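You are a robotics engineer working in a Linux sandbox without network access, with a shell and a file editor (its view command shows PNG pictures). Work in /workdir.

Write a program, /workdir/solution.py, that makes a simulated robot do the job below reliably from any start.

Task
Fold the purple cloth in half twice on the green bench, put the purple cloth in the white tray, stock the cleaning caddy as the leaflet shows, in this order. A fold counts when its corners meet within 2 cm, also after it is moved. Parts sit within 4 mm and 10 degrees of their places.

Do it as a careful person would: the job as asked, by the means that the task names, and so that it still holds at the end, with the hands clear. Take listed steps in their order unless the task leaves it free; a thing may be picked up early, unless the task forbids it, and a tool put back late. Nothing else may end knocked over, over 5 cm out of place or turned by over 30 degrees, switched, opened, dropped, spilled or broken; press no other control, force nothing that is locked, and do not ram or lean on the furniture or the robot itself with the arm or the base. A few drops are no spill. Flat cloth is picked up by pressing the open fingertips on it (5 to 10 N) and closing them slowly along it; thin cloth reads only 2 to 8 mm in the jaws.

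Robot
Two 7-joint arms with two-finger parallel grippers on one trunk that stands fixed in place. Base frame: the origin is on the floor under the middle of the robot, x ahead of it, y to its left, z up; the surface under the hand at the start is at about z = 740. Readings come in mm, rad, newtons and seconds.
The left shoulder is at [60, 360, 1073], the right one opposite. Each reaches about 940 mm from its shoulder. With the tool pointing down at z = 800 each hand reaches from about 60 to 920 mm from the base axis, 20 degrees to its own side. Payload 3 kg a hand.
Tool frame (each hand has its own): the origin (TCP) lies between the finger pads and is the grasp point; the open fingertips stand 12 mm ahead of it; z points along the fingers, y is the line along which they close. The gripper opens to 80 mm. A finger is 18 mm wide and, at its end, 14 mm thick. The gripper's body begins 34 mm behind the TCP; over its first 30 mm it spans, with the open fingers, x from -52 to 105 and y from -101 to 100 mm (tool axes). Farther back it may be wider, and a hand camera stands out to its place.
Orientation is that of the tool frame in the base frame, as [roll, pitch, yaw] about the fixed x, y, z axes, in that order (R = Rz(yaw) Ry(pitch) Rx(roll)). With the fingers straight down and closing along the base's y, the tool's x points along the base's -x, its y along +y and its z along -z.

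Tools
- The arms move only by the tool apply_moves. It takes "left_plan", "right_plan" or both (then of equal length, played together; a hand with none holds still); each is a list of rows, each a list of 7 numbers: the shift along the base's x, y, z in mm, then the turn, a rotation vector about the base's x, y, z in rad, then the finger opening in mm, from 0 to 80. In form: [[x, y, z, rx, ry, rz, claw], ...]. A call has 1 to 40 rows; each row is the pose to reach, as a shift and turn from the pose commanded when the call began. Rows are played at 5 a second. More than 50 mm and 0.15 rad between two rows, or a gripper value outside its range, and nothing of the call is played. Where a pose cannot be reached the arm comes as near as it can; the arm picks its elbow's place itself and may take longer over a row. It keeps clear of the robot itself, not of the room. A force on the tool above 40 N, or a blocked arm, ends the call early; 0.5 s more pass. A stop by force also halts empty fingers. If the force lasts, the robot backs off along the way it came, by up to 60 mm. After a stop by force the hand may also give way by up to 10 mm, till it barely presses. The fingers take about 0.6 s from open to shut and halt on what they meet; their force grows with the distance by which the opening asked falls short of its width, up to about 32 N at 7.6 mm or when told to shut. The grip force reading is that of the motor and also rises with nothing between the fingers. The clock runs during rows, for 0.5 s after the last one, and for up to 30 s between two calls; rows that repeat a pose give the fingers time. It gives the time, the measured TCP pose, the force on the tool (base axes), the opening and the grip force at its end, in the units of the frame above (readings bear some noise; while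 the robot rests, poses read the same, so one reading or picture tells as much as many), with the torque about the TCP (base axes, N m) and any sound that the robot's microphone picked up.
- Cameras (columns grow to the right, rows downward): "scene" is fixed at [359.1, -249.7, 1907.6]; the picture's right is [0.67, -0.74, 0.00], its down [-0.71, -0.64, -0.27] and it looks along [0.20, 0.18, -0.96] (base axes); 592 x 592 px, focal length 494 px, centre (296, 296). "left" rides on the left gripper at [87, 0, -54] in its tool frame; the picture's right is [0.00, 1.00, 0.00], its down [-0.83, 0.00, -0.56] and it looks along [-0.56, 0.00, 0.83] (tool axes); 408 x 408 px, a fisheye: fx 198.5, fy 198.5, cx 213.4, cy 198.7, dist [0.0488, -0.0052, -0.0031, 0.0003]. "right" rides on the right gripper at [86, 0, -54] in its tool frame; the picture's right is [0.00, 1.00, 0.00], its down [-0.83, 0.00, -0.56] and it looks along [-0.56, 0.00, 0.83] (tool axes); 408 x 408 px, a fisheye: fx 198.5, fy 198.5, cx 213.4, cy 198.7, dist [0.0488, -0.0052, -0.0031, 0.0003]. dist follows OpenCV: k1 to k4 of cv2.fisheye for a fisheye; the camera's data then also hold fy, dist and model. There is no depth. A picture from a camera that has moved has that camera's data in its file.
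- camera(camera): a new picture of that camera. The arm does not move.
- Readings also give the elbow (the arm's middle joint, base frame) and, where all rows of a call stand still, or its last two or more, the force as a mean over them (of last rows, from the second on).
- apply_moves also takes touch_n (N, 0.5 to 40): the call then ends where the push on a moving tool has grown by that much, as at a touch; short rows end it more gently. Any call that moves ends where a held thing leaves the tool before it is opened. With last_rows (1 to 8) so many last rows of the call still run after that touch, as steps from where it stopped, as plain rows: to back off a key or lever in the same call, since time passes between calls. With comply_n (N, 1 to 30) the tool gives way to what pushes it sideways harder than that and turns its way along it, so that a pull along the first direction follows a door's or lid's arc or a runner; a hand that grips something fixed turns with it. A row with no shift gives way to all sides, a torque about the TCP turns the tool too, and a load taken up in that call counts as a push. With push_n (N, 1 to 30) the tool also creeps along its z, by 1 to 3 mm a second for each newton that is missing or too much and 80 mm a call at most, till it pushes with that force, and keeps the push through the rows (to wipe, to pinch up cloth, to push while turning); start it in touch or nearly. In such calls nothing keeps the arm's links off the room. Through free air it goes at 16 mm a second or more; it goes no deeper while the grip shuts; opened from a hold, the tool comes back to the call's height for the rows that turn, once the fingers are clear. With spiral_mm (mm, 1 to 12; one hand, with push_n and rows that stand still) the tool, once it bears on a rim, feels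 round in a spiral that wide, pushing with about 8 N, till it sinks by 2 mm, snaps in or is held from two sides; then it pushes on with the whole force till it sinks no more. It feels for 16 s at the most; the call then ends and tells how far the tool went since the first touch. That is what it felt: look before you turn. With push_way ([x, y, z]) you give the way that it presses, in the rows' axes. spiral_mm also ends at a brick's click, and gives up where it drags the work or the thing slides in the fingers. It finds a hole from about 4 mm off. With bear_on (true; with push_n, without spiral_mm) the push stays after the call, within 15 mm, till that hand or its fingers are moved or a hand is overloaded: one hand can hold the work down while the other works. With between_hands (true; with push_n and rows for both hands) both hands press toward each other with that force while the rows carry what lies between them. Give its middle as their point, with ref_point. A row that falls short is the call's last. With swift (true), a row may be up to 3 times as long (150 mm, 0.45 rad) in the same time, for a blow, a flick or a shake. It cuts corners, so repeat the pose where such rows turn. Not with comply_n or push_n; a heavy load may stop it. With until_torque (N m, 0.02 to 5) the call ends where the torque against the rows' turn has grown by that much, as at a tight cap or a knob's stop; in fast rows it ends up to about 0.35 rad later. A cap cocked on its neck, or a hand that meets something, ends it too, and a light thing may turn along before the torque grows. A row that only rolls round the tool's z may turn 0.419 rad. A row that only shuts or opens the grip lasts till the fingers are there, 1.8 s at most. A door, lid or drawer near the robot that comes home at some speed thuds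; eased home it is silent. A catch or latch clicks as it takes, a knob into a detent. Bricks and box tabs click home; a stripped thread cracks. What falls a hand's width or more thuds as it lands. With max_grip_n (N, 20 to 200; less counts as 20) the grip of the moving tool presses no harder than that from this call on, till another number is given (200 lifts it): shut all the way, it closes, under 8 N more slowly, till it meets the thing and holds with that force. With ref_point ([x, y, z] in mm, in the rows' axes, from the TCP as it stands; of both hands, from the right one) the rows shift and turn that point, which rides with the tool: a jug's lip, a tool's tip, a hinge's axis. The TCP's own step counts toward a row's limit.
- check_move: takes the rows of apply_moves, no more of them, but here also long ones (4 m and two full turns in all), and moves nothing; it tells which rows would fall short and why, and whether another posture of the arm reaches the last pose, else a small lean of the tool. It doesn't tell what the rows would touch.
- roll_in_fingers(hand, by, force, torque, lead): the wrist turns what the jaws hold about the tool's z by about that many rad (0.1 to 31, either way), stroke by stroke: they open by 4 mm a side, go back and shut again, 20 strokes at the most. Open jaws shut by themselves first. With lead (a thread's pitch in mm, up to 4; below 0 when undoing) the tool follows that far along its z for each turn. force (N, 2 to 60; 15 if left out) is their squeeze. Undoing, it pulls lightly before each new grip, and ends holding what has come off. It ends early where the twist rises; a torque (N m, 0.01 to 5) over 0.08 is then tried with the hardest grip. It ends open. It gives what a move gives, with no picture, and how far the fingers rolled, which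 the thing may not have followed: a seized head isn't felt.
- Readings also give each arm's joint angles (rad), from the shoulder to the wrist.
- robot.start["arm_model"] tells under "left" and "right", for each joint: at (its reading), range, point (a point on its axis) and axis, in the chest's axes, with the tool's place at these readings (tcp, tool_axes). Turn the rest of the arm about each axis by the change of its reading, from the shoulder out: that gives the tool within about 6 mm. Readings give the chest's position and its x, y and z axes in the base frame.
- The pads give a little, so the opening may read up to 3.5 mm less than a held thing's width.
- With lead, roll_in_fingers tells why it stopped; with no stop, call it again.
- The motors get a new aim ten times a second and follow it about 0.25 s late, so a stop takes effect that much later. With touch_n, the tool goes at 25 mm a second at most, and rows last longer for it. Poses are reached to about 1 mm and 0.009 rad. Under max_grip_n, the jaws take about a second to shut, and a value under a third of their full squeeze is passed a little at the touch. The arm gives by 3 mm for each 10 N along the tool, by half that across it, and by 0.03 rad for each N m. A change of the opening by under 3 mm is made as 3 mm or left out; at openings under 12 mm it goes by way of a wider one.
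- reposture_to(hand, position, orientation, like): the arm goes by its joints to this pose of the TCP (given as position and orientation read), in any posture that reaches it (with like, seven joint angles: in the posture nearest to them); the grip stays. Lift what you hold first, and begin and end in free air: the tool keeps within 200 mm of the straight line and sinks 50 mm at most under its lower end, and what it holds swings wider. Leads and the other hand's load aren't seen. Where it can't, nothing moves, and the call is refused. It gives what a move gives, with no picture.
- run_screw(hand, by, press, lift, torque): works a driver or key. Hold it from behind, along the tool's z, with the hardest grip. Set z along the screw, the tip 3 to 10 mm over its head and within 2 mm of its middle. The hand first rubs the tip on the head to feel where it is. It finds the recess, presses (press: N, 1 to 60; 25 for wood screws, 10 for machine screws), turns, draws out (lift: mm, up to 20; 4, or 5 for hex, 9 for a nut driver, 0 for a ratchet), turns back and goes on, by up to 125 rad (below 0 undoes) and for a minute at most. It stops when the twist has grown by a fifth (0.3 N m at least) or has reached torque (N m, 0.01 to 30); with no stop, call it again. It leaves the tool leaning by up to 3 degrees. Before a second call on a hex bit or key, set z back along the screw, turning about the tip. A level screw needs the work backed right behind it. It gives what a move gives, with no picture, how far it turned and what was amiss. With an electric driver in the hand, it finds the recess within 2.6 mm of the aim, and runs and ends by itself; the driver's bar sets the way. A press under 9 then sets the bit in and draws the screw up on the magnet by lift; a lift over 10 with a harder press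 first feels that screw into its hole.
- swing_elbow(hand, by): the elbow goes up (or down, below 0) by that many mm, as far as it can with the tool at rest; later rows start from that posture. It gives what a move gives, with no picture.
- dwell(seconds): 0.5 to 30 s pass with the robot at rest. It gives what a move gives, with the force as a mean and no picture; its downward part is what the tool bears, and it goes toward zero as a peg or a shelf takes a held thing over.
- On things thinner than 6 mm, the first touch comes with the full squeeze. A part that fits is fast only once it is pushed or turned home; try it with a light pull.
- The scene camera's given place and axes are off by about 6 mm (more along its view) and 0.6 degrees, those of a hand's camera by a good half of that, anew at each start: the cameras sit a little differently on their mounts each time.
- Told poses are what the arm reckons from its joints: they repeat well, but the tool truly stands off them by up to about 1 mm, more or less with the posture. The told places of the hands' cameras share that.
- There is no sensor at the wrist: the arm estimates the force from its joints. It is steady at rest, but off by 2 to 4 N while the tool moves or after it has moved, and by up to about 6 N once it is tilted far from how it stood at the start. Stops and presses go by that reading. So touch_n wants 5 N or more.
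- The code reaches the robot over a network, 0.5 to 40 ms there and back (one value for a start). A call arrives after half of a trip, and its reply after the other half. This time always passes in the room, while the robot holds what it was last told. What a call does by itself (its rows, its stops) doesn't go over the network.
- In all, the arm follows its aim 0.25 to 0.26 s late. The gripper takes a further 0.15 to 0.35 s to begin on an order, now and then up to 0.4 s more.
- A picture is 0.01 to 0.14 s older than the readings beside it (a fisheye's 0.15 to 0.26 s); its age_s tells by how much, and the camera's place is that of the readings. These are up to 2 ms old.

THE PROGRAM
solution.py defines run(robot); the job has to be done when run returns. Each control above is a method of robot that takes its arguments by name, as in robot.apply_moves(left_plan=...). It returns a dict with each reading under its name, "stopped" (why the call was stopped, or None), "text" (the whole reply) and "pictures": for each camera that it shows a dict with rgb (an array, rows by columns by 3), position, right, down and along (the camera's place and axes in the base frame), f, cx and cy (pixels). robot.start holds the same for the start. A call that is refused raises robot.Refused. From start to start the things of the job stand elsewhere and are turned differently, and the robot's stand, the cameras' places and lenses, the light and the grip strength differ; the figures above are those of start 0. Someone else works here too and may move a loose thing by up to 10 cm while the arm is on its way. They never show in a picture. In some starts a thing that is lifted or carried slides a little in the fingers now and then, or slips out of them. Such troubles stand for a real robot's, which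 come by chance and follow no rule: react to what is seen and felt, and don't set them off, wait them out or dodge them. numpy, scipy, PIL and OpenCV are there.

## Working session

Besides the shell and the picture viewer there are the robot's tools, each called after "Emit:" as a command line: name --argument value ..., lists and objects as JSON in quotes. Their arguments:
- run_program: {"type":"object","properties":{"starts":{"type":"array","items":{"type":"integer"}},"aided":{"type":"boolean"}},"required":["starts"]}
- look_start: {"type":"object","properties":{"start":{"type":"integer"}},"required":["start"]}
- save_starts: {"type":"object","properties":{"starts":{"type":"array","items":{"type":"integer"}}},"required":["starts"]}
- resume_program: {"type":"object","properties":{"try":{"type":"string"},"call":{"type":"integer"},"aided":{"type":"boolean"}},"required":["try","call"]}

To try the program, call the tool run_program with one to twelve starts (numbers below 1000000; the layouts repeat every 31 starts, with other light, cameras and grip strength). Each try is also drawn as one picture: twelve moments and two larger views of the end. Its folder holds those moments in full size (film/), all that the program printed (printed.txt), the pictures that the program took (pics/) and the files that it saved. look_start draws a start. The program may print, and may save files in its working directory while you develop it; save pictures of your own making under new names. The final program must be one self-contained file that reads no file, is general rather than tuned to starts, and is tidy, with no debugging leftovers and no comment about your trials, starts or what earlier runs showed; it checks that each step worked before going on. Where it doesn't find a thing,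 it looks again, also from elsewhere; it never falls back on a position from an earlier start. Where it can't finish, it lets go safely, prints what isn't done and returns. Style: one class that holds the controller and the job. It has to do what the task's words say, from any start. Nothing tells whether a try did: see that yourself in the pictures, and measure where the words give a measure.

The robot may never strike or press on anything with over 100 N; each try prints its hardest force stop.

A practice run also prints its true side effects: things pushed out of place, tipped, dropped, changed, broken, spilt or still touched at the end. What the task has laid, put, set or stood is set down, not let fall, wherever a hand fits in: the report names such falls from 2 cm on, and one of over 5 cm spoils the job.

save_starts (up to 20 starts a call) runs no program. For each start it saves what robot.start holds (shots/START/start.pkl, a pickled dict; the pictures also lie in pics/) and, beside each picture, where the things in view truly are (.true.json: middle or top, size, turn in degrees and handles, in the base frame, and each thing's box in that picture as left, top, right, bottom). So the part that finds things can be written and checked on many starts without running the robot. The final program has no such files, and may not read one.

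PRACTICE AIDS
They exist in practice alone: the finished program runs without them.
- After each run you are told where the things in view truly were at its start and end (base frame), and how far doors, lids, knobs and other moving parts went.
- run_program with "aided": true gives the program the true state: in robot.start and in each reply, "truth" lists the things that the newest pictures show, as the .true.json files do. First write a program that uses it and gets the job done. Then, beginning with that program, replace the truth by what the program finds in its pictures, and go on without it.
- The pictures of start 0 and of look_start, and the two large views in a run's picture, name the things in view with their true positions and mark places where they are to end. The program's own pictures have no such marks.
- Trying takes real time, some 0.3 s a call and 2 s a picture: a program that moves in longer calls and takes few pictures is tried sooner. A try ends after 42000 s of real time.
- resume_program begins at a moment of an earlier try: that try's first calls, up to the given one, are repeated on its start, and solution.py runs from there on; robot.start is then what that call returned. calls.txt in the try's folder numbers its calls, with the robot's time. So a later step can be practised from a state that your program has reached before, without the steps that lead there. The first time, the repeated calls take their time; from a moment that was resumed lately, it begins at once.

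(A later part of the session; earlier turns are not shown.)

View /workdir/view/scene0.png

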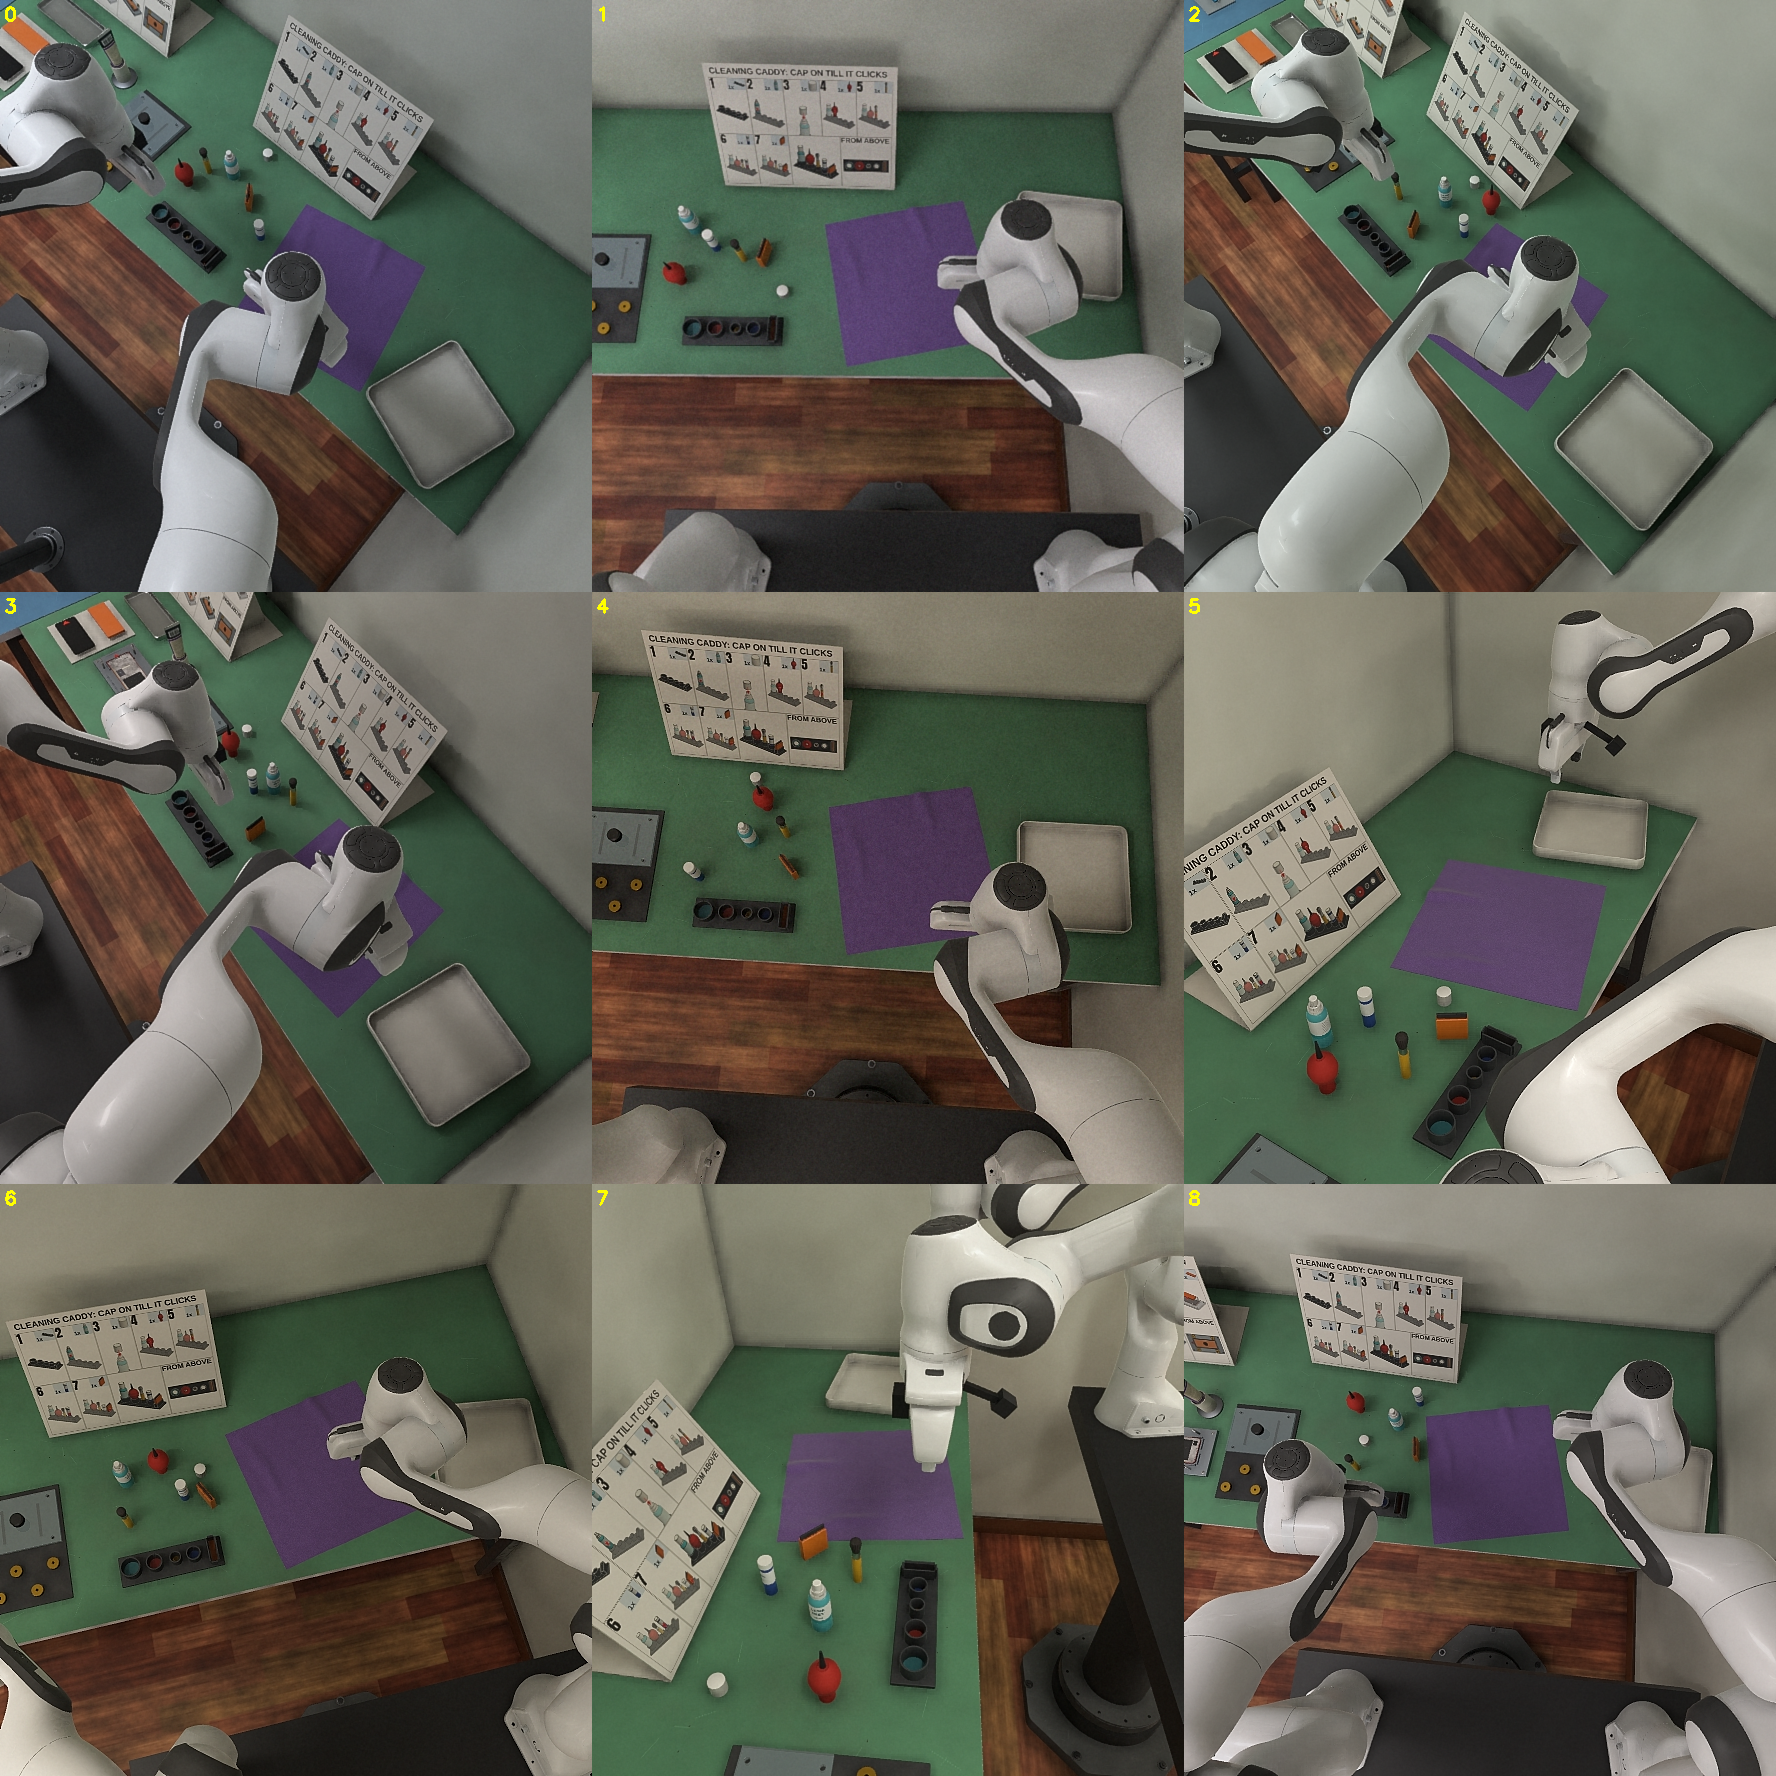

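```bash
cd /workdir; cat > dev/truth.py <<'E'
import json,pickle,numpy as np
def truth(s):
    T={}
    for c in ['scene','left','right']:
        for t in json.load(open(f'/workdir/shots/{s}/pics/000_{c}.true.json'))['things']:
            T[t['name']]=t
    return T
def start(s): return pickle.load(open(f'/workdir/shots/{s}/start.pkl','rb'))
E
python3 - <<'E'
import sys; sys.path.insert(0,'dev')
from truth import *
print('   bench    |cloth    |tray     |caddy    |mister   |cap      |blower   |brush    |tube     |squeegee')
for s in range(40):
    T=truth(s)
    def g(n):
        t=T.get(n)
        if not t: return '   -    -'
        c=t.get('centre',t.get('top'));return '%4d%5d'%(c[0],c[1])
    c=np.array(T['purple cloth']['own_corners'])
    st=start(s)
    print('%2d'%s,'|'.join(g(n) for n in ['green bench','purple cloth','tray','cleaning caddy','teal mister','white mister cap','red dust blower','yellow lens brush','blue swab tube','orange squeegee']),T['orange squeegee']['yaw'],T.get('tray',{}).get('yaw'),'%.0f'%np.degrees(np.arctan2(*(c[2]-c[1])[[1,0]])),T.get('cleaning caddy',{}).get('yaw'),T['teal mister']['foot_top_z'],st['left_position'],st['right_position'])
E
```

```text
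   bench    |cloth    |tray     |caddy    |mister   |cap      |blower   |brush    |tube     |squeegee
 0  797  283| 683  -84| 625 -454| 547  288| 757  320| 857  288| 660  394| 721  376| 675  146| 726  232 -53.0 -109.0 12 -90.0 [740.0, 849.0] [515.7, 307.2, 1081.2] [502.6, -121.0, 1054.5]
 1  797  383| 678  -14| 763 -391|   -    -| 804  503| 639  278| 670  521| 725  378| 754  447| 731  326 -104.0 -97.0 12 None [740.0, 849.0] [299.4, 705.1, 1064.8] [559.9, -152.3, 1032.1]
 2  797  283| 682  -87| 660 -500| 547  288| 761  252| 857  247| 834  154| 678  347| 734  146| 645  241 -56.0 -87.0 12 -90.0 [740.0, 849.0] [571.9, 264.1, 1065.4] [561.1, -235.2, 1079.8]
 3  797  333| 707  -37| 715 -407| 547  338| 766  326| 806  519| 738  485| 784  264| 721  352| 656  240 -82.0 -95.0 10 -90.0 [740.0, 849.0] [576.1, 278.2, 994.0] [609.1, -171.5, 1076.0]
 4  797  283| 685  -86| 680 -451|   -    -| 725  293| 877  298| 815  266| 746  212| 631  402| 660  194 -49.0 -90.0 13 None [740.0, 849.0] [515.9, 827.7, 1012.1] [498.5, -212.4, 1024.5]
 5  797  333| 679  -25| 649 -409|   -    -| 812  376| 680  203| 747  444| 652  364| 767  308| 626  262 -59.0 -73.0 14 None [740.0, 849.0] [321.3, 689.0, 979.3] [658.8, -234.3, 1006.4]
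 6  797  333| 683  -42| 632 -418|   -    -| 759  406| 741  236| 770  322| 653  414| 691  282| 672  233 -64.0 -98.0 12 None [740.0, 849.0] [318.9, 690.3, 1069.4] [580.0, -109.6, 1055.1]
 7  797  283| 667  -61| 675 -438| 547  288| 701  305| 833  430| 672  425| 655  209| 801  246| 743  153 -45.0 -96.0 8 -90.0 [740.0, 849.0] [542.9, 200.3, 1049.5] [524.4, -204.2, 1063.5]
 8  797  383| 665   55| 666 -384| 547  388| 770  331| 712  414| 807  445| 637  424| 842  280| 698  270 -83.0 -97.0 12 -90.0 [740.0, 849.0] [506.4, 375.0, 997.3] [663.2, -147.7, 1062.6]
 9  797  383| 688   10| 680 -341|   -    -| 665  468| 710  281| 785  436| 667  301| 796  362| 729  346 -63.0 -99.0 7 None [740.0, 849.0] [298.1, 705.9, 981.5] [646.6, -137.8, 1033.1]
10  797  383| 698   -6| 658 -367|   -    -| 797  536| 715  399| 714  533| 751  298| 803  418| 626  308 -103.0 -98.0 11 None [740.0, 849.0] [299.2, 705.1, 1064.7] [545.5, -70.6, 983.8]
11  797  283| 682 -113| 710 -454|   -    -| 857  351| 804  181| 684  366| 776  346| 723  139| 777  239 -95.0 -90.0 11 None [740.0, 849.0] [340.8, 671.4, 994.1] [623.0, -212.9, 1002.6]
12  797  383| 692   29| 665 -377| 547  388| 660  520| 817  474| 771  395| 693  313| 828  284| 666  261 -92.0 -91.0 11 -90.0 [740.0, 849.0] [563.4, 327.2, 1009.4] [606.8, -140.9, 990.0]
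13    -    -| 685 -107| 658 -531| 547  238| 668  400| 625  255| 772  229| 746  159| 702  266| 645  161 -104.0 -97.0 11 -90.0 [740.0, 849.0] [572.1, 240.5, 1083.9] [525.4, -242.8, 996.2]
14  797  333| 698  -25| 704 -402|   -    -| 838  301| 716  180| 785  444| 781  328| 595  485| 720  318 -33.0 -78.0 8 None [740.0, 849.0] [325.8, 684.5, 978.7] [687.2, -126.6, 1085.2]
15  797  383| 692    3| 702 -368| 547  388| 667  511| 662  244| 843  373| 672  378| 726  270| 625  341 -86.0 -110.0 14 -90.0 [740.0, 849.0] [440.5, 378.9, 1021.6] [483.6, -36.4, 1027.1]
16  797  333| 707  -37| 710 -413| 547  338| 852  355| 701  351| 692  187| 647  338| 827  456| 687  256 -62.0 -95.0 10 -90.0 [740.0, 849.0] [533.2, 341.4, 1049.5] [519.5, -99.5, 1001.4]
17  797  333| 674  -35| 590 -407| 547  338| 586  502| 632  309| 784  439| 688  238| 821  250| 639  383 -82.0 -91.0 15 -90.0 [740.0, 849.0] [547.5, 380.2, 1000.6] [655.1, -160.5, 1007.7]
18  797  283| 664  -63| 643 -473|   -    -| 640  354| 727  435| 808  303| 667  286| 744  278| 637  205 -102.0 -90.0 8 None [740.0, 849.0] [344.7, 668.3, 996.3] [538.5, -214.0, 1056.3]
19  797  233| 684  -97| 651 -532|   -    -| 759  180| 738  378| 851  388| 789  281| 704  423| 666  142 -90.0 -85.0 9 None [740.0, 849.0] [463.1, 720.8, 978.4] [561.4, -291.4, 1029.4]
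20  797  383| 675   50| 663 -347| 547  388| 670  481| 866  294| 767  355| 749  420| 757  459| 678  305 -31.0 -87.0 6 -90.0 [740.0, 849.0] [466.1, 402.0, 1031.6] [564.6, -129.0, 1057.8]
21  797  283| 691 -108| 694 -483|   -    -| 652  431| 833  206| 751  329| 659  266| 733  421| 708  196 -77.0 -82.0 8 None [740.0, 849.0] [343.4, 669.8, 1034.8] [626.3, -241.6, 1034.6]
22  797  333| 691  -63| 669 -413|   -    -| 840  410| 689  410| 723  342| 738  401| 790  273| 645  278 -59.0 -84.0 9 None [740.0, 849.0] [318.0, 690.7, 1029.0] [628.7, -196.6, 1082.6]
23  797  233| 660 -149| 692 -533|   -    -| 754  312| 615  181| 744  117| 665  280| 686  351| 713  207 -95.0 -79.0 10 None [740.0, 849.0] [450.0, 735.2, 978.2] [609.9, -261.4, 1062.4]
24  797  283| 676  -98| 626 -490| 547  288| 812  349| 647  227| 754  262| 692  273| 712  373| 766  159 -100.0 -95.0 13 -90.0 [740.0, 849.0] [594.7, 365.6, 1046.2] [527.3, -188.2, 1024.8]
25  797  333| 707  -37| 745 -397| 547  338| 734  186| 735  337| 772  468| 687  278| 680  497| 791  333 -43.0 -78.0 10 -90.0 [740.0, 849.0] [521.9, 308.3, 1035.0] [590.5, -124.7, 1010.4]
26  797  233| 676 -153| 606 -501| 547  238| 834  162| 762  110| 832  327| 755  203| 680  191| 694  127 -53.0 -95.0 13 -90.0 [740.0, 849.0] [578.5, 212.0, 1066.5] [504.6, -187.8, 1079.0]
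27  797  283| 690  -97| 622 -454| 547  288| 822  344| 669  349| 841  250| 751  352| 647  134| 702  236 -55.0 -76.0 11 -90.0 [740.0, 849.0] [566.7, 372.6, 1009.7] [631.0, -241.4, 1036.5]
28  797  233| 680 -125| 603 -483| 547  238| 687  419| 853  376| 722  297| 667  151| 814  133| 721  115 -41.0 -92.0 12 -90.0 [740.0, 849.0] [603.0, 295.5, 1057.2] [514.5, -183.9, 982.3]
29  797  233| 676 -104| 727 -497| 547  238| 780  172| 691  400| 698  312| 730  240| 693  193| 646  119 -80.0 -96.0 5 -90.0 [740.0, 849.0] [608.4, 187.1, 1041.9] [560.0, -258.8, 1063.7]
30  797  333| 691  -47| 597 -398| 547  338| 844  350| 812  258| 742  232| 773  387| 700  448| 711  344 -60.0 -94.0 13 -90.0 [740.0, 849.0] [554.5, 367.9, 1005.0] [489.7, -160.3, 1005.5]
31  797  283| 683  -84| 625 -454|   -    -| 757  320| 857  288| 660  394| 721  376| 675  146| 726  232 -53.0 -109.0 12 None [740.0, 849.0] [340.5, 672.5, 1045.0] [534.1, -200.0, 1007.0]
32  797  383| 678  -14| 763 -391| 547  388| 804  503| 639  278| 670  521| 725  378| 754  447| 731  326 -104.0 -97.0 12 -90.0 [740.0, 849.0] [541.1, 424.2, 1080.2] [407.5, -50.6, 1079.8]
33  797  283| 682  -87| 660 -500| 547  288| 761  252| 857  247| 834  154| 678  347| 734  146| 645  241 -56.0 -87.0 12 -90.0 [740.0, 849.0] [565.3, 315.7, 997.4] [621.7, -241.4, 1015.6]
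34  797  333| 707  -37| 715 -407|   -    -| 766  326| 806  519| 738  485| 784  264| 721  352| 656  240 -82.0 -95.0 10 None [740.0, 849.0] [332.6, 679.5, 1020.8] [556.6, -197.7, 1083.4]
35  797  283| 685  -86| 680 -451| 547  288| 725  293| 877  298| 815  266| 746  212| 631  402| 660  194 -49.0 -90.0 13 -90.0 [740.0, 849.0] [553.5, 216.2, 1081.7] [516.8, -216.3, 981.4]
36  797  333| 679  -25| 649 -408| 547  338| 812  377| 680  203| 747  445| 652  364| 767  308| 626  263 -58.0 -73.0 14 -90.0 [740.0, 849.0] [541.3, 351.1, 1026.0] [632.0, -197.9, 1040.5]
37  797  333| 683  -42| 632 -418| 547  338| 759  406| 741  236| 770  322| 653  414| 691  282| 672  233 -64.0 -98.0 12 -90.0 [740.0, 849.0] [604.9, 341.5, 1082.6] [658.4, -207.7, 1014.0]
38  797  283| 667  -61| 675 -438| 547  288| 701  305| 833  430| 672  425| 655  209| 801  246| 743  153 -45.0 -96.0 8 -90.0 [740.0, 849.0] [544.9, 201.8, 1074.1] [513.2, -176.6, 986.9]
39  797  383| 665   55| 666 -384|   -    -| 770  331| 712  414| 807  445| 637  424| 842  280| 698  270 -83.0 -97.0 12 None [740.0, 849.0] [306.6, 700.2, 1010.8] [579.6, -100.0, 980.7]
```

View /workdir/view/scene9.png

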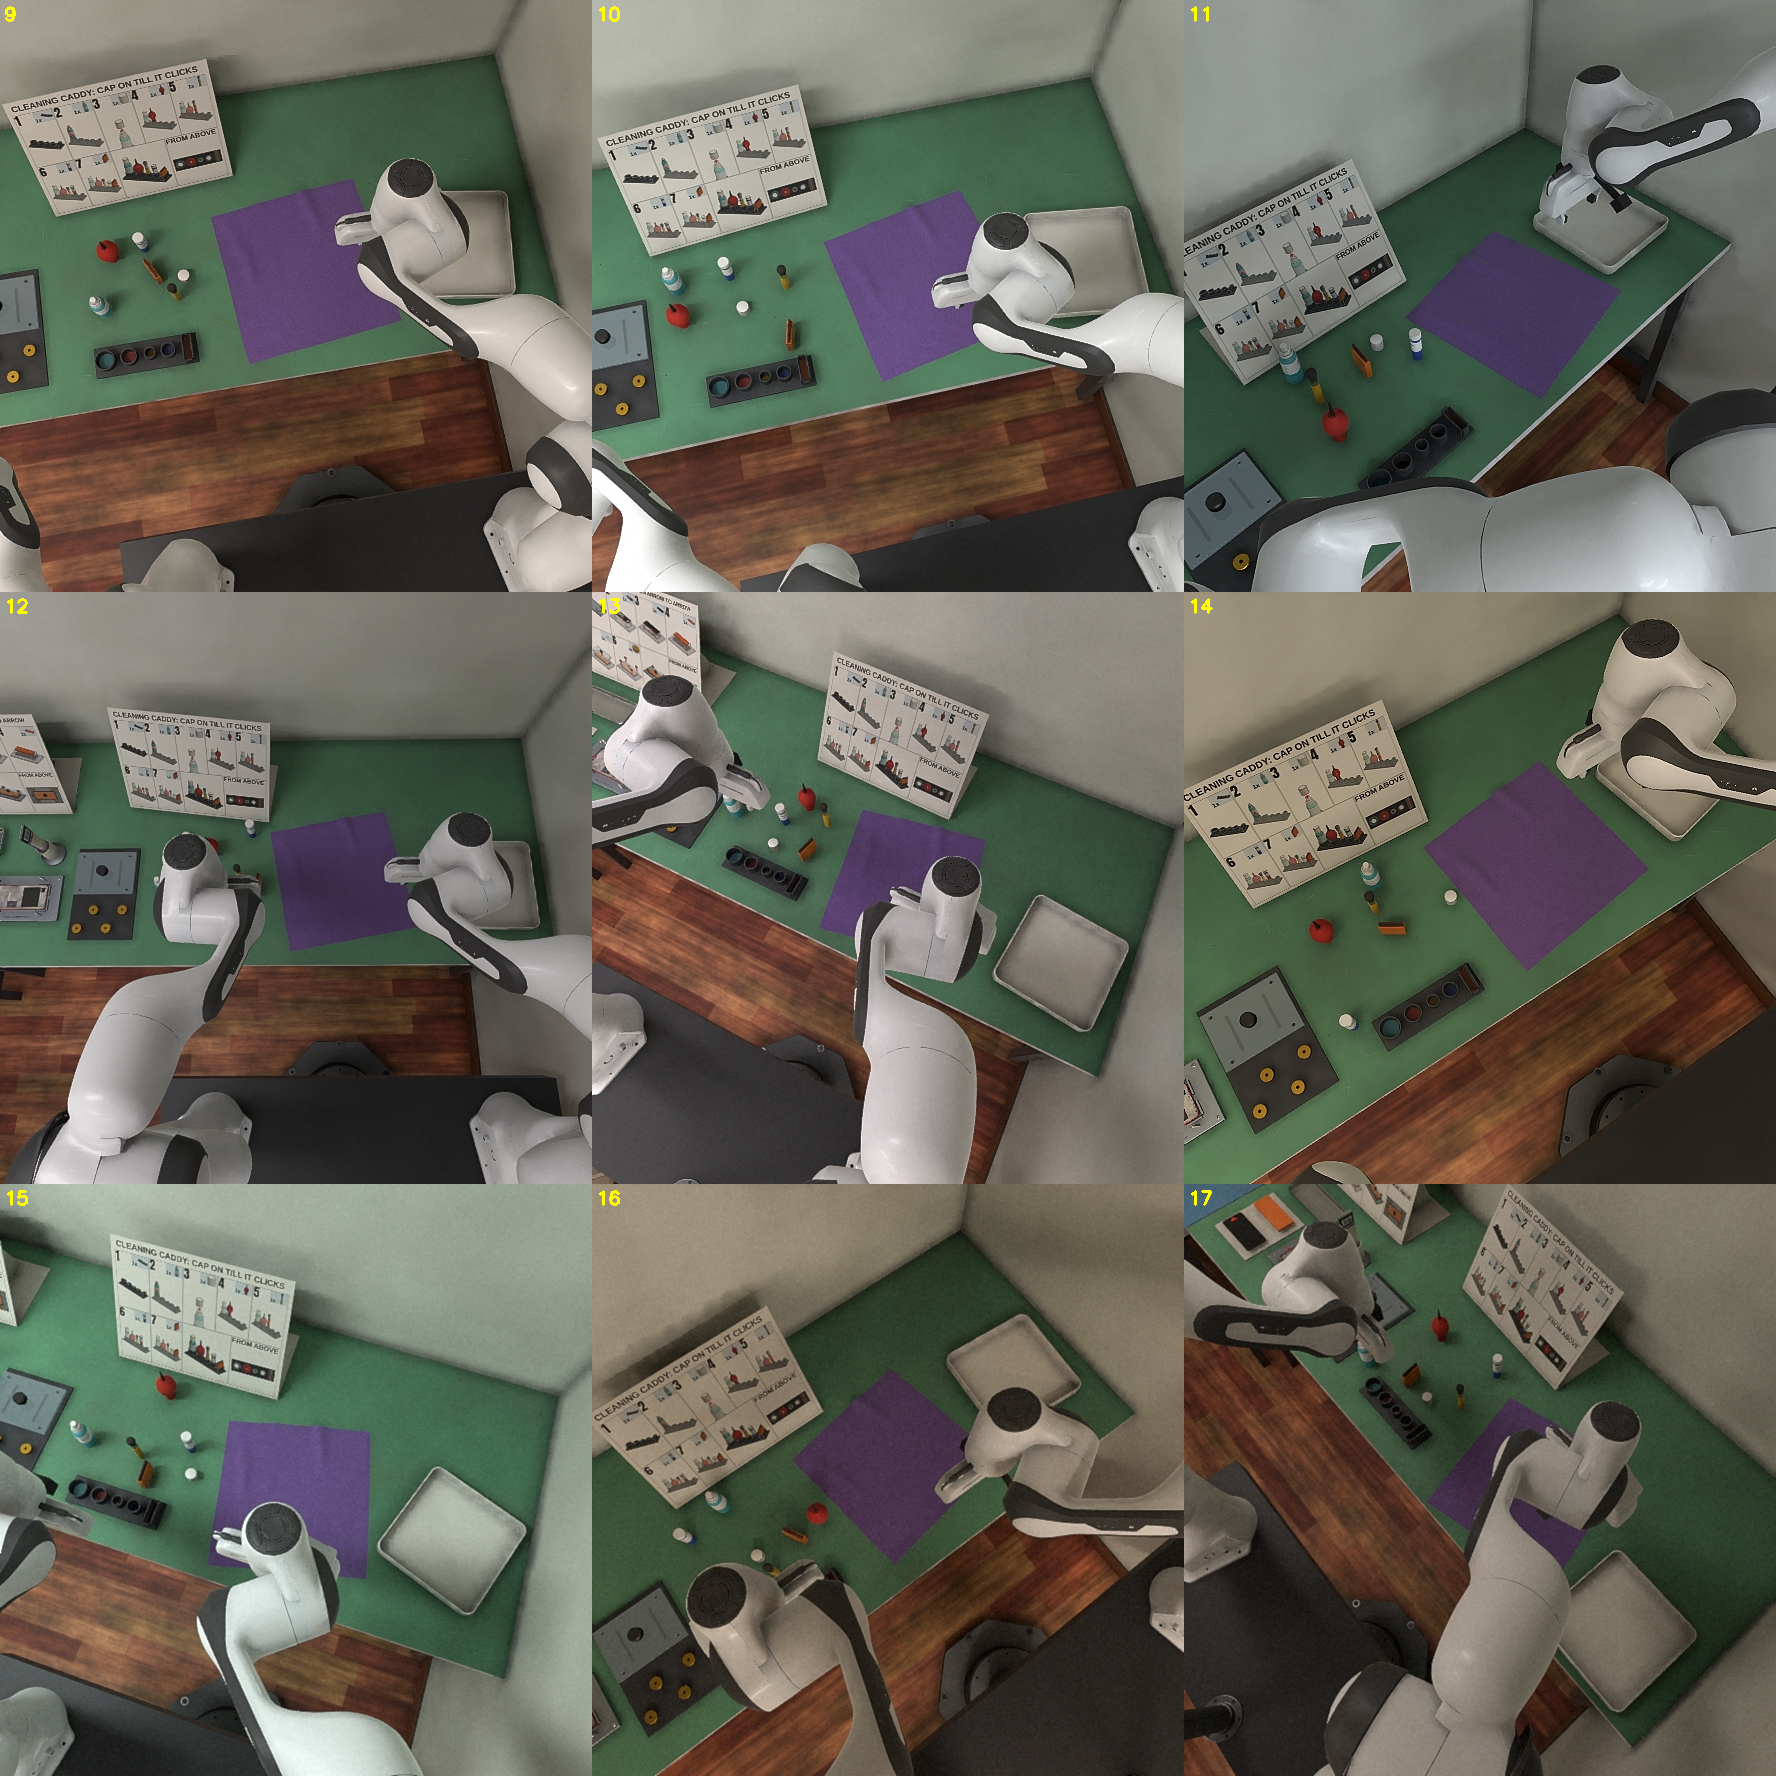

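View /workdir/view/scene18.png

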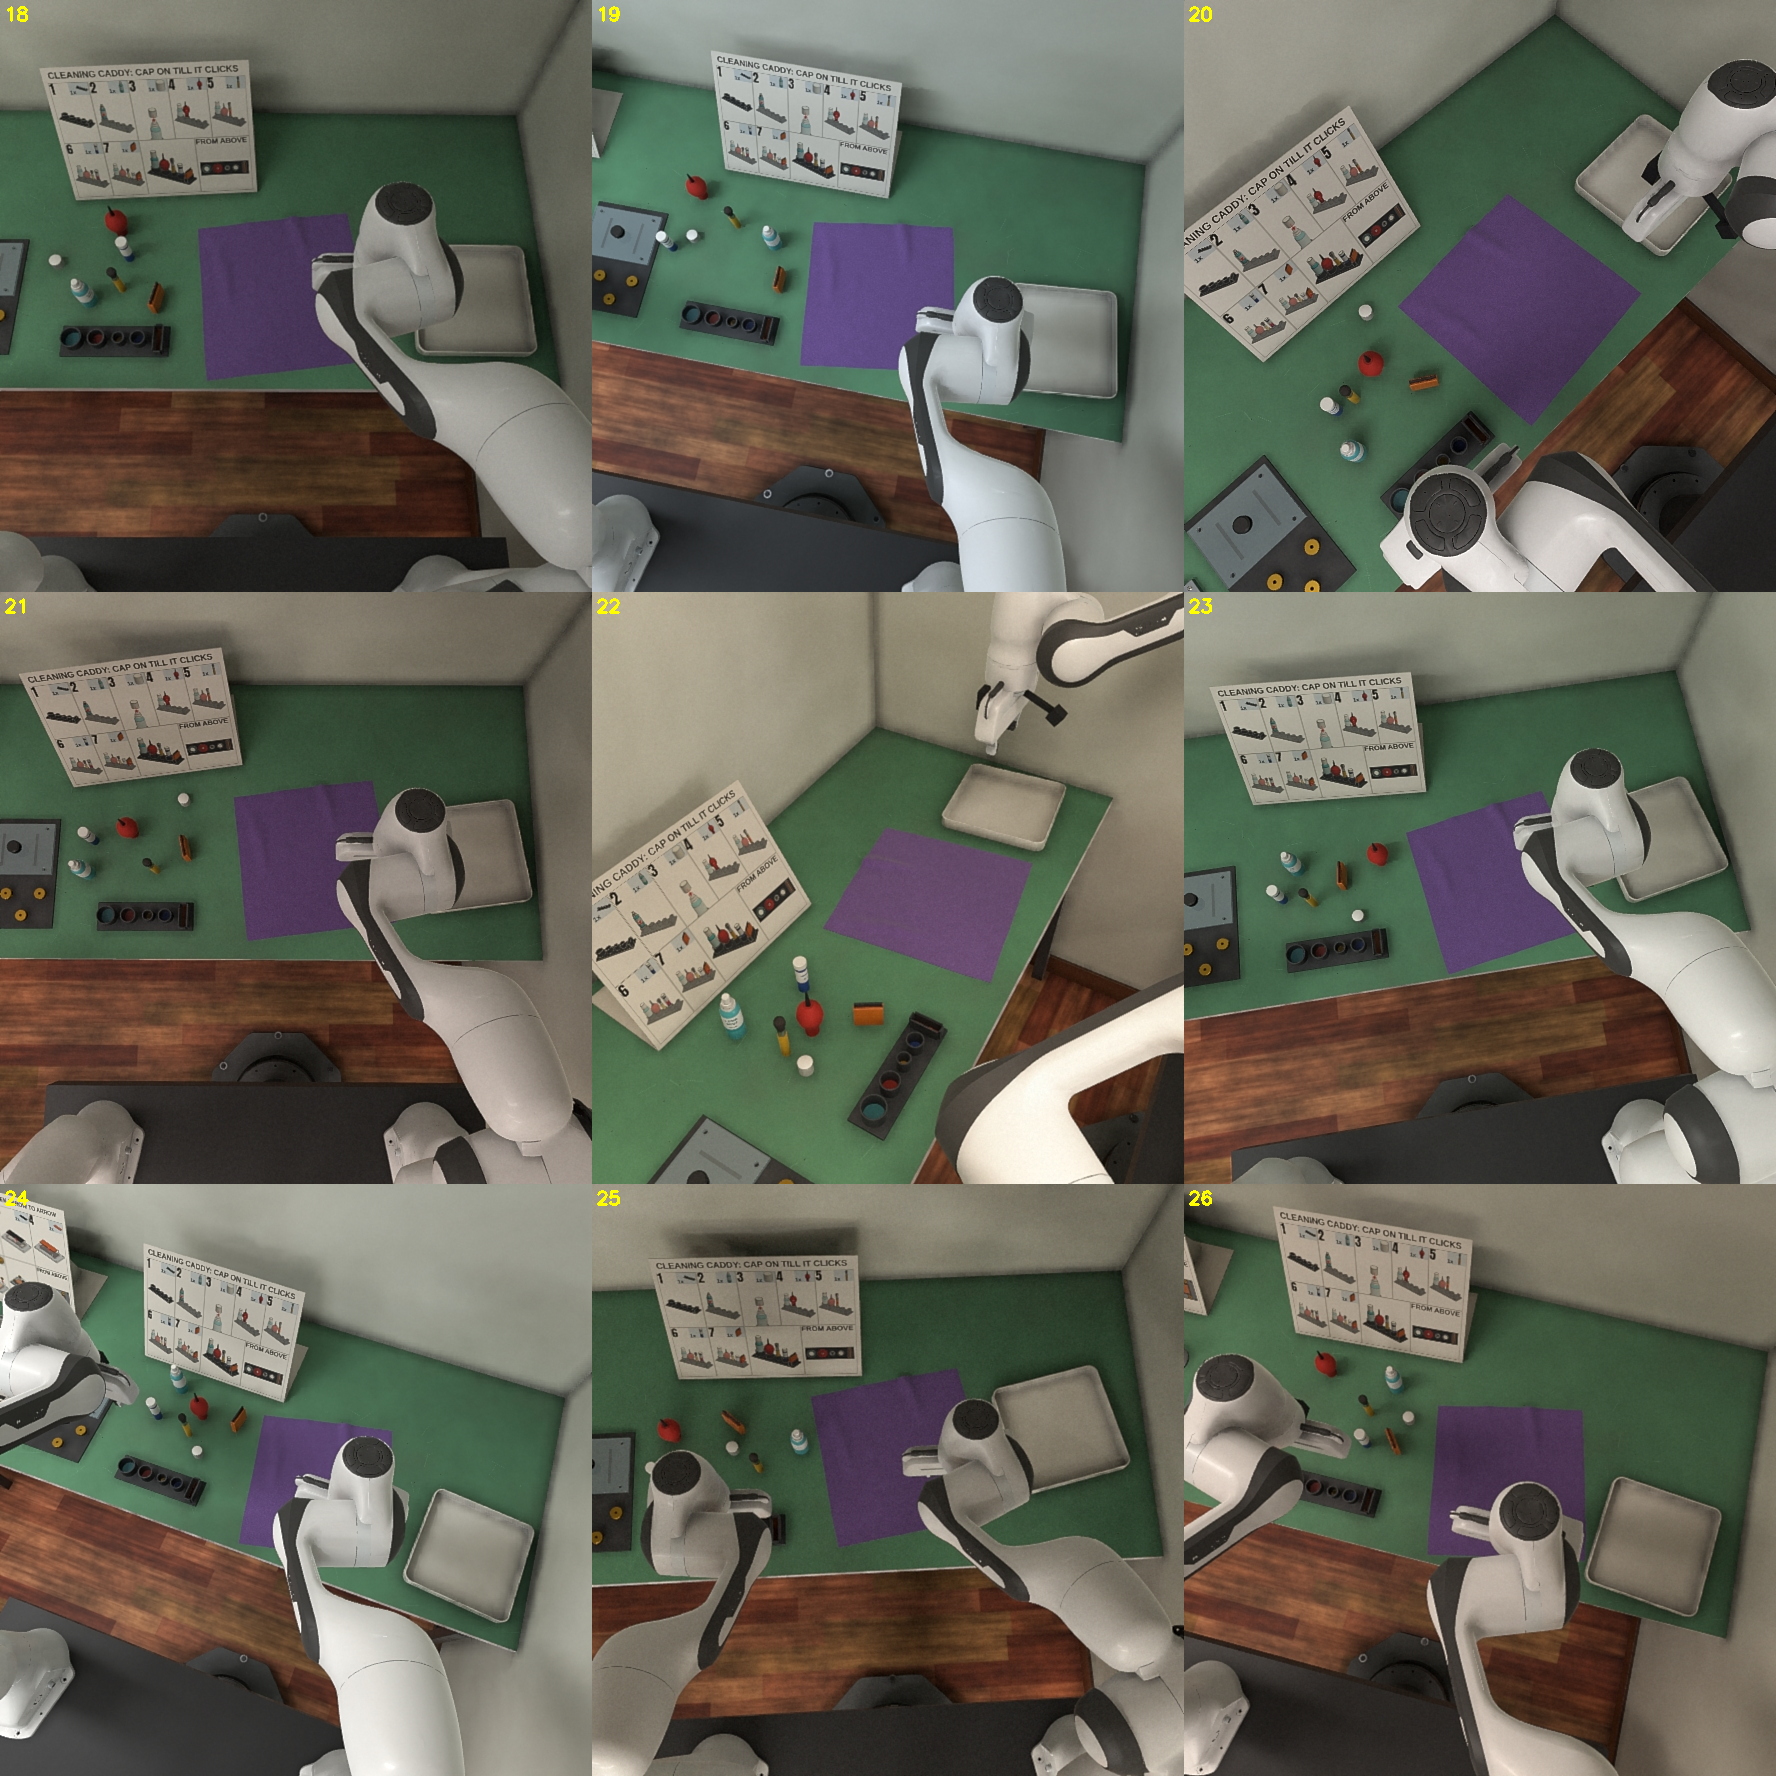

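```bash
cd /workdir; cat > dev/base0.py <<'E'
import numpy as np, cv2, pickle, os, sys
from scipy.spatial.transform import Rotation as Rot
DOWN = np.diag([-1.0, 1.0, -1.0])
def rz(a): return Rot.from_rotvec([0,0,a]).as_matrix()
def ry(a): return Rot.from_rotvec([0,a,0]).as_matrix()
def rx(a): return Rot.from_rotvec([a,0,0]).as_matrix()
def tool(yaw=0, pitch=0): return rz(np.radians(yaw)) @ ry(-np.radians(pitch)) @ DOWN
class B:
    def __init__(s, robot):
        s.r=robot; s.st=robot.start; s.cmd={}; s.gap={}; s.n=0; s.log=[]
        for h in ('left','right'):
            s.cmd[h]=s.pose(h); s.gap[h]=min(80.,s.st[h+'_finger_gap'])
    def pose(s,h): return np.array(s.st[h+'_position'],float), Rot.from_euler('xyz',s.st[h+'_orientation']).as_matrix()
    def rows(s,h,path):
        p0,R0=s.cmd[h]
        return [[*map(float,p-p0),*map(float,Rot.from_matrix(R@R0.T).as_rotvec()),float(g)] for p,R,g in path]
    def play(s,paths,verbose=False,**kw):
        n=len(next(iter(paths.values())))
        for a in range(0,n,40):
            s.st=s.r.apply_moves(**{h+'_plan':s.rows(h,p[a:a+40]) for h,p in paths.items()},**kw)
            for h,p in paths.items():
                l=p[a:a+40][-1]; s.gap[h]=l[2]; m=s.pose(h)
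                err=np.linalg.norm(m[0]-l[0])
                s.cmd[h]=m if (s.st['stopped'] or err>3 or 'push_n' in kw) else (np.array(l[0],float),l[1])
                print('  t%.1f'%s.st['time'],h,'pos',s.st[h+'_position'],'err',np.round(m[0]-l[0],1),'F',s.st[h+'_force'],'gap',s.st[h+'_finger_gap'],s.st[h+'_grip_force'],s.st['stopped'] or '')
            extra=[l for l in s.st['text'].split('\n') if not l.startswith(('left_','right_','time','chest'))]
            if extra: print('     ',extra)
            if verbose: print(s.st['text'])
            if s.st['stopped']: break
        return s.st
    def go(s,step=40,turn=0.12,hold=0,verbose=False,**kw):
        tg={h:kw.pop(h) for h in ('left','right') if h in kw}
        n=1; T={}
        for h,t in tg.items():
            p0,R0=s.cmd[h]; t=list(t)+[None]*3
            p=p0 if t[0] is None else np.array(t[0],float); R=R0 if t[1] is None else t[1]; g=s.gap[h] if t[2] is None else t[2]
            rv=Rot.from_matrix(R@R0.T).as_rotvec(); T[h]=(p0,R0,p,rv,g)
            n=max(n,int(np.ceil(np.linalg.norm(p-p0)/step)),int(np.ceil(np.linalg.norm(rv)/turn)))
        ts=list(np.arange(1,n+1)/n)+[1]*hold
        return s.play({h:[(p0+(p-p0)*t,Rot.from_rotvec(rv*t).as_matrix()@R0,g) for t in ts] for h,(p0,R0,p,rv,g) in T.items()},verbose=verbose,**kw)
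    def shot(s,c,name=None):
        r=s.r.camera(camera=c); s.log.append((name,c,r)); return r
    def check(s,h,p,R):
        return s.r.check_move(**{h+'_plan':s.rows(h,[(np.array(p,float),R,s.gap[h])])})
    def dump(s): pickle.dump(s.log,open('log.pkl','wb'))
    def truth(s,st=None): return {t['name']:t for t in (st or s.st).get('truth',{}).get('things',[])} if isinstance((st or s.st).get('truth'),dict) else {t['name']:t for t in (st or s.st).get('truth',[])}
E
cat > dev/e1.py <<'E'
def run(robot):
    b=B(robot); print(os.getcwd(), os.listdir('.'), os.path.exists('/workdir/dev'))
    print(robot.start.get('truth'))
    b.go(left=([560,288,1000],tool(0)),right=([400,-450,1050],tool(0)),verbose=True)
    print(b.st.keys(), b.st['pictures'].keys())
    b.shot('scene')
    for y in (330,200,70):
        b.go(left=([780,y,1000],tool(0,30)))
        b.shot('left')
    b.go(left=([560,288,1000],tool(0)))
    b.go(left=([560,288,850],tool(0,-20)))
    b.shot('left')
    b.go(left=([530,288,830],tool(0,0)))
    b.shot('left')
    b.go(left=([530,288,950],tool(0,0)))
    b.go(left=([700,288,930],tool(0,0)))
    b.shot('left')
    for h,p in (('left',[823,120,750]),('left',[850,60,750]),('left',[880,300,750]),('right',[891,-219,750]),('right',[870,-219,750]),('right',[850,-219,750])):
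        for pitch in (0,10,20):
            r=b.check(h,p,tool(0,pitch)); print(h,p,pitch,r if not isinstance(r,dict) else {k:v for k,v in r.items() if k!='pictures'})
    b.dump()
E
cat dev/base0.py dev/e1.py > solution.py
```

```text
(no output)
```

Emit:
run_program --starts '[0]' --aided true

```text
start 0: the program ran to its end; ended at 17 s after 34 calls; force stops 0; side effects: none; picture: runs/004_start0/film.png
truly, at the start (base frame, mm): purple cloth middle [683.0, -84.0, 741.0], its own corners [[472.0, 55.0, 741.0], [542.0, -293.0, 741.0], [891.0, -219.0, 741.0], [823.0, 120.0, 741.0]], 100% lying open; green bench top [797.0, 283.0, 740.0], turned -90.0 degrees; tray top [625.0, -454.0, 744.0], turned -109.0 degrees; teal mister middle [757.0, 320.0, 794.0], turned -142.0 degrees; red dust blower middle [660.0, 394.0, 799.0], turned 12.0 degrees; yellow lens brush middle [721.0, 376.0, 792.0], turned -72.0 degrees; blue swab tube middle [675.0, 146.0, 781.0], turned 41.0 degrees; orange squeegee middle [726.0, 232.0, 771.0], turned -53.0 degrees; white mister cap middle [857.0, 288.0, 753.0], turned 81.0 degrees; cleaning caddy middle [547.0, 288.0, 757.0], turned -90.0 degrees; brass thumb nut middle [599.0, 538.0, 753.0], turned -90.0 degrees; brass thumb nut middle [547.0, 578.0, 753.0], turned -90.0 degrees
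truly, at the end (base frame, mm): purple cloth middle [683.0, -84.0, 741.0], its own corners [[472.0, 55.0, 741.0], [542.0, -293.0, 741.0], [891.0, -219.0, 741.0], [823.0, 120.0, 741.0]], 100% lying open; green bench top [797.0, 283.0, 740.0], turned -90.0 degrees; tray top [625.0, -454.0, 744.0], turned -109.0 degrees; teal mister middle [757.0, 320.0, 794.0], turned -142.0 degrees; red dust blower middle [660.0, 394.0, 799.0], turned 12.0 degrees; yellow lens brush middle [721.0, 376.0, 792.0], turned -72.0 degrees; blue swab tube middle [675.0, 146.0, 781.0], turned 41.0 degrees; orange squeegee middle [726.0, 232.0, 771.0], turned -53.0 degrees; white mister cap middle [857.0, 288.0, 753.0], turned 81.0 degrees; cleaning caddy middle [547.0, 288.0, 757.0], turned -90.0 degrees; brass thumb nut middle [599.0, 538.0, 753.0], turned -90.0 degrees; leaflet middle [994.0, 174.0, 873.0], turned -90.0 degrees; clear press plate middle [707.0, 598.0, 770.0], turned -90.0 degrees; clamp rest middle [652.0, 598.0, 746.0], turned -90.0 degrees; brass thumb nut middle [547.0, 578.0, 753.0], turned -90.0 degrees; white tray middle [625.0, -454.0, 755.0], turned -109.0 degrees
, 770.0]}]}
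right [850, -219, 750] 20 {'stopped': None, 'text': 'every row is in reach', 'every row is in reach': '', 'truth': [{'name': 'purple cloth', 'centre': [683.0, -84.0, 741.0], 'corners': [[891.0, -219.0, 741.0], [823.0, 120.0, 741.0], [472.0, 55.0, 741.0], [542.0, -293.0, 741.0]], 'top_z': 750.0, 'own_corners': [[472.0, 55.0, 741.0], [542.0, -293.0, 741.0], [891.0, -219.0, 741.0], [823.0, 120.0, 741.0]], 'lies_open': 1.0}, {'name': 'green bench', 'top': [797.0, 283.0, 740.0], 'size': [1850.0, 690.0], 'yaw': -90.0}, {'name': 'tray', 'top': [625.0, -454.0, 744.0], 'size': [244.0, 244.0], 'yaw': -109.0}, {'name': 'teal mister', 'centre': [757.0, 320.0, 794.0], 'size': [33.0, 33.0, 109.0], 'yaw': -142.0, 'tilt': 0, 'foot_top_z': [740.0, 849.0]}, {'name': 'red dust blower', 'centre': [660.0, 394.0, 799.0], 'size': [46.0, 46.0, 118.0], 'yaw': 12.0, 'tilt': 0, 'foot_top_z': [740.0, 858.0]}, {'name': 'yellow lens brush', 'centre': [721.0, 376.0, 792.0], 'size': [19.0, 19.0, 105.0], 'yaw': -72.0, 'tilt': 0, 'foot_top_z': [740.0, 845.0]}, {'name': 'blue swab tube', 'centre': [675.0, 146.0, 781.0], 'size': [23.0, 23.0, 82.0], 'yaw': 41.0, 'tilt': 0, 'foot_top_z': [740.0, 822.0]}, {'name': 'orange squeegee', 'centre': [726.0, 232.0, 771.0], 'size': [12.0, 52.0, 62.0], 'yaw': -53.0, 'tilt': 0, 'foot_top_z': [740.0, 802.0]}, {'name': 'white mister cap', 'centre': [857.0, 288.0, 753.0], 'size': [26.0, 26.0, 26.0], 'yaw': 81.0, 'tilt': 0, 'foot_top_z': [740.0, 766.0]}, {'name': 'cleaning caddy', 'centre': [547.0, 288.0, 757.0], 'size': [228.0, 68.0, 34.0], 'yaw': -90.0, 'tilt': 0, 'foot_top_z': [740.0, 774.0]}, {'name': 'brass thumb nut', 'centre': [599.0, 538.0, 753.0], 'size': [26.0, 26.0, 14.0], 'yaw': -90.0, 'tilt': 0, 'foot_top_z': [746.0, 760.0]}, {'name': 'leaflet', 'centre': [994.0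, 174.0, 873.0], 'size': [420.0, 193.0, 265.0], 'yaw': -90.0, 'tilt': 0, 'foot_top_z': [740.0, 1005.0]}, {'name': 'clear press plate', 'centre': [707.0, 598.0, 770.0], 'size': [168.0, 124.0, 35.0], 'yaw': -90.0, 'tilt': 0, 'foot_top_z': [753.0, 788.0]}, {'name': 'clamp rest', 'centre': [652.0, 598.0, 746.0], 'size': [180.0, 270.0, 13.0], 'yaw': -90.0, 'tilt': 0, 'foot_top_z': [740.0, 753.0]}, {'name': 'brass thumb nut', 'centre': [547.0, 578.0, 753.0], 'size': [26.0, 26.0, 14.0], 'yaw': -90.0, 'tilt': 0, 'foot_top_z': [746.0, 760.0]}, {'name': 'white tray', 'centre': [625.0, -454.0, 755.0], 'size': [250.0, 250.0, 30.0], 'yaw': -109.0, 'tilt': 0, 'foot_top_z': [740.0, 770.0]}]}
```

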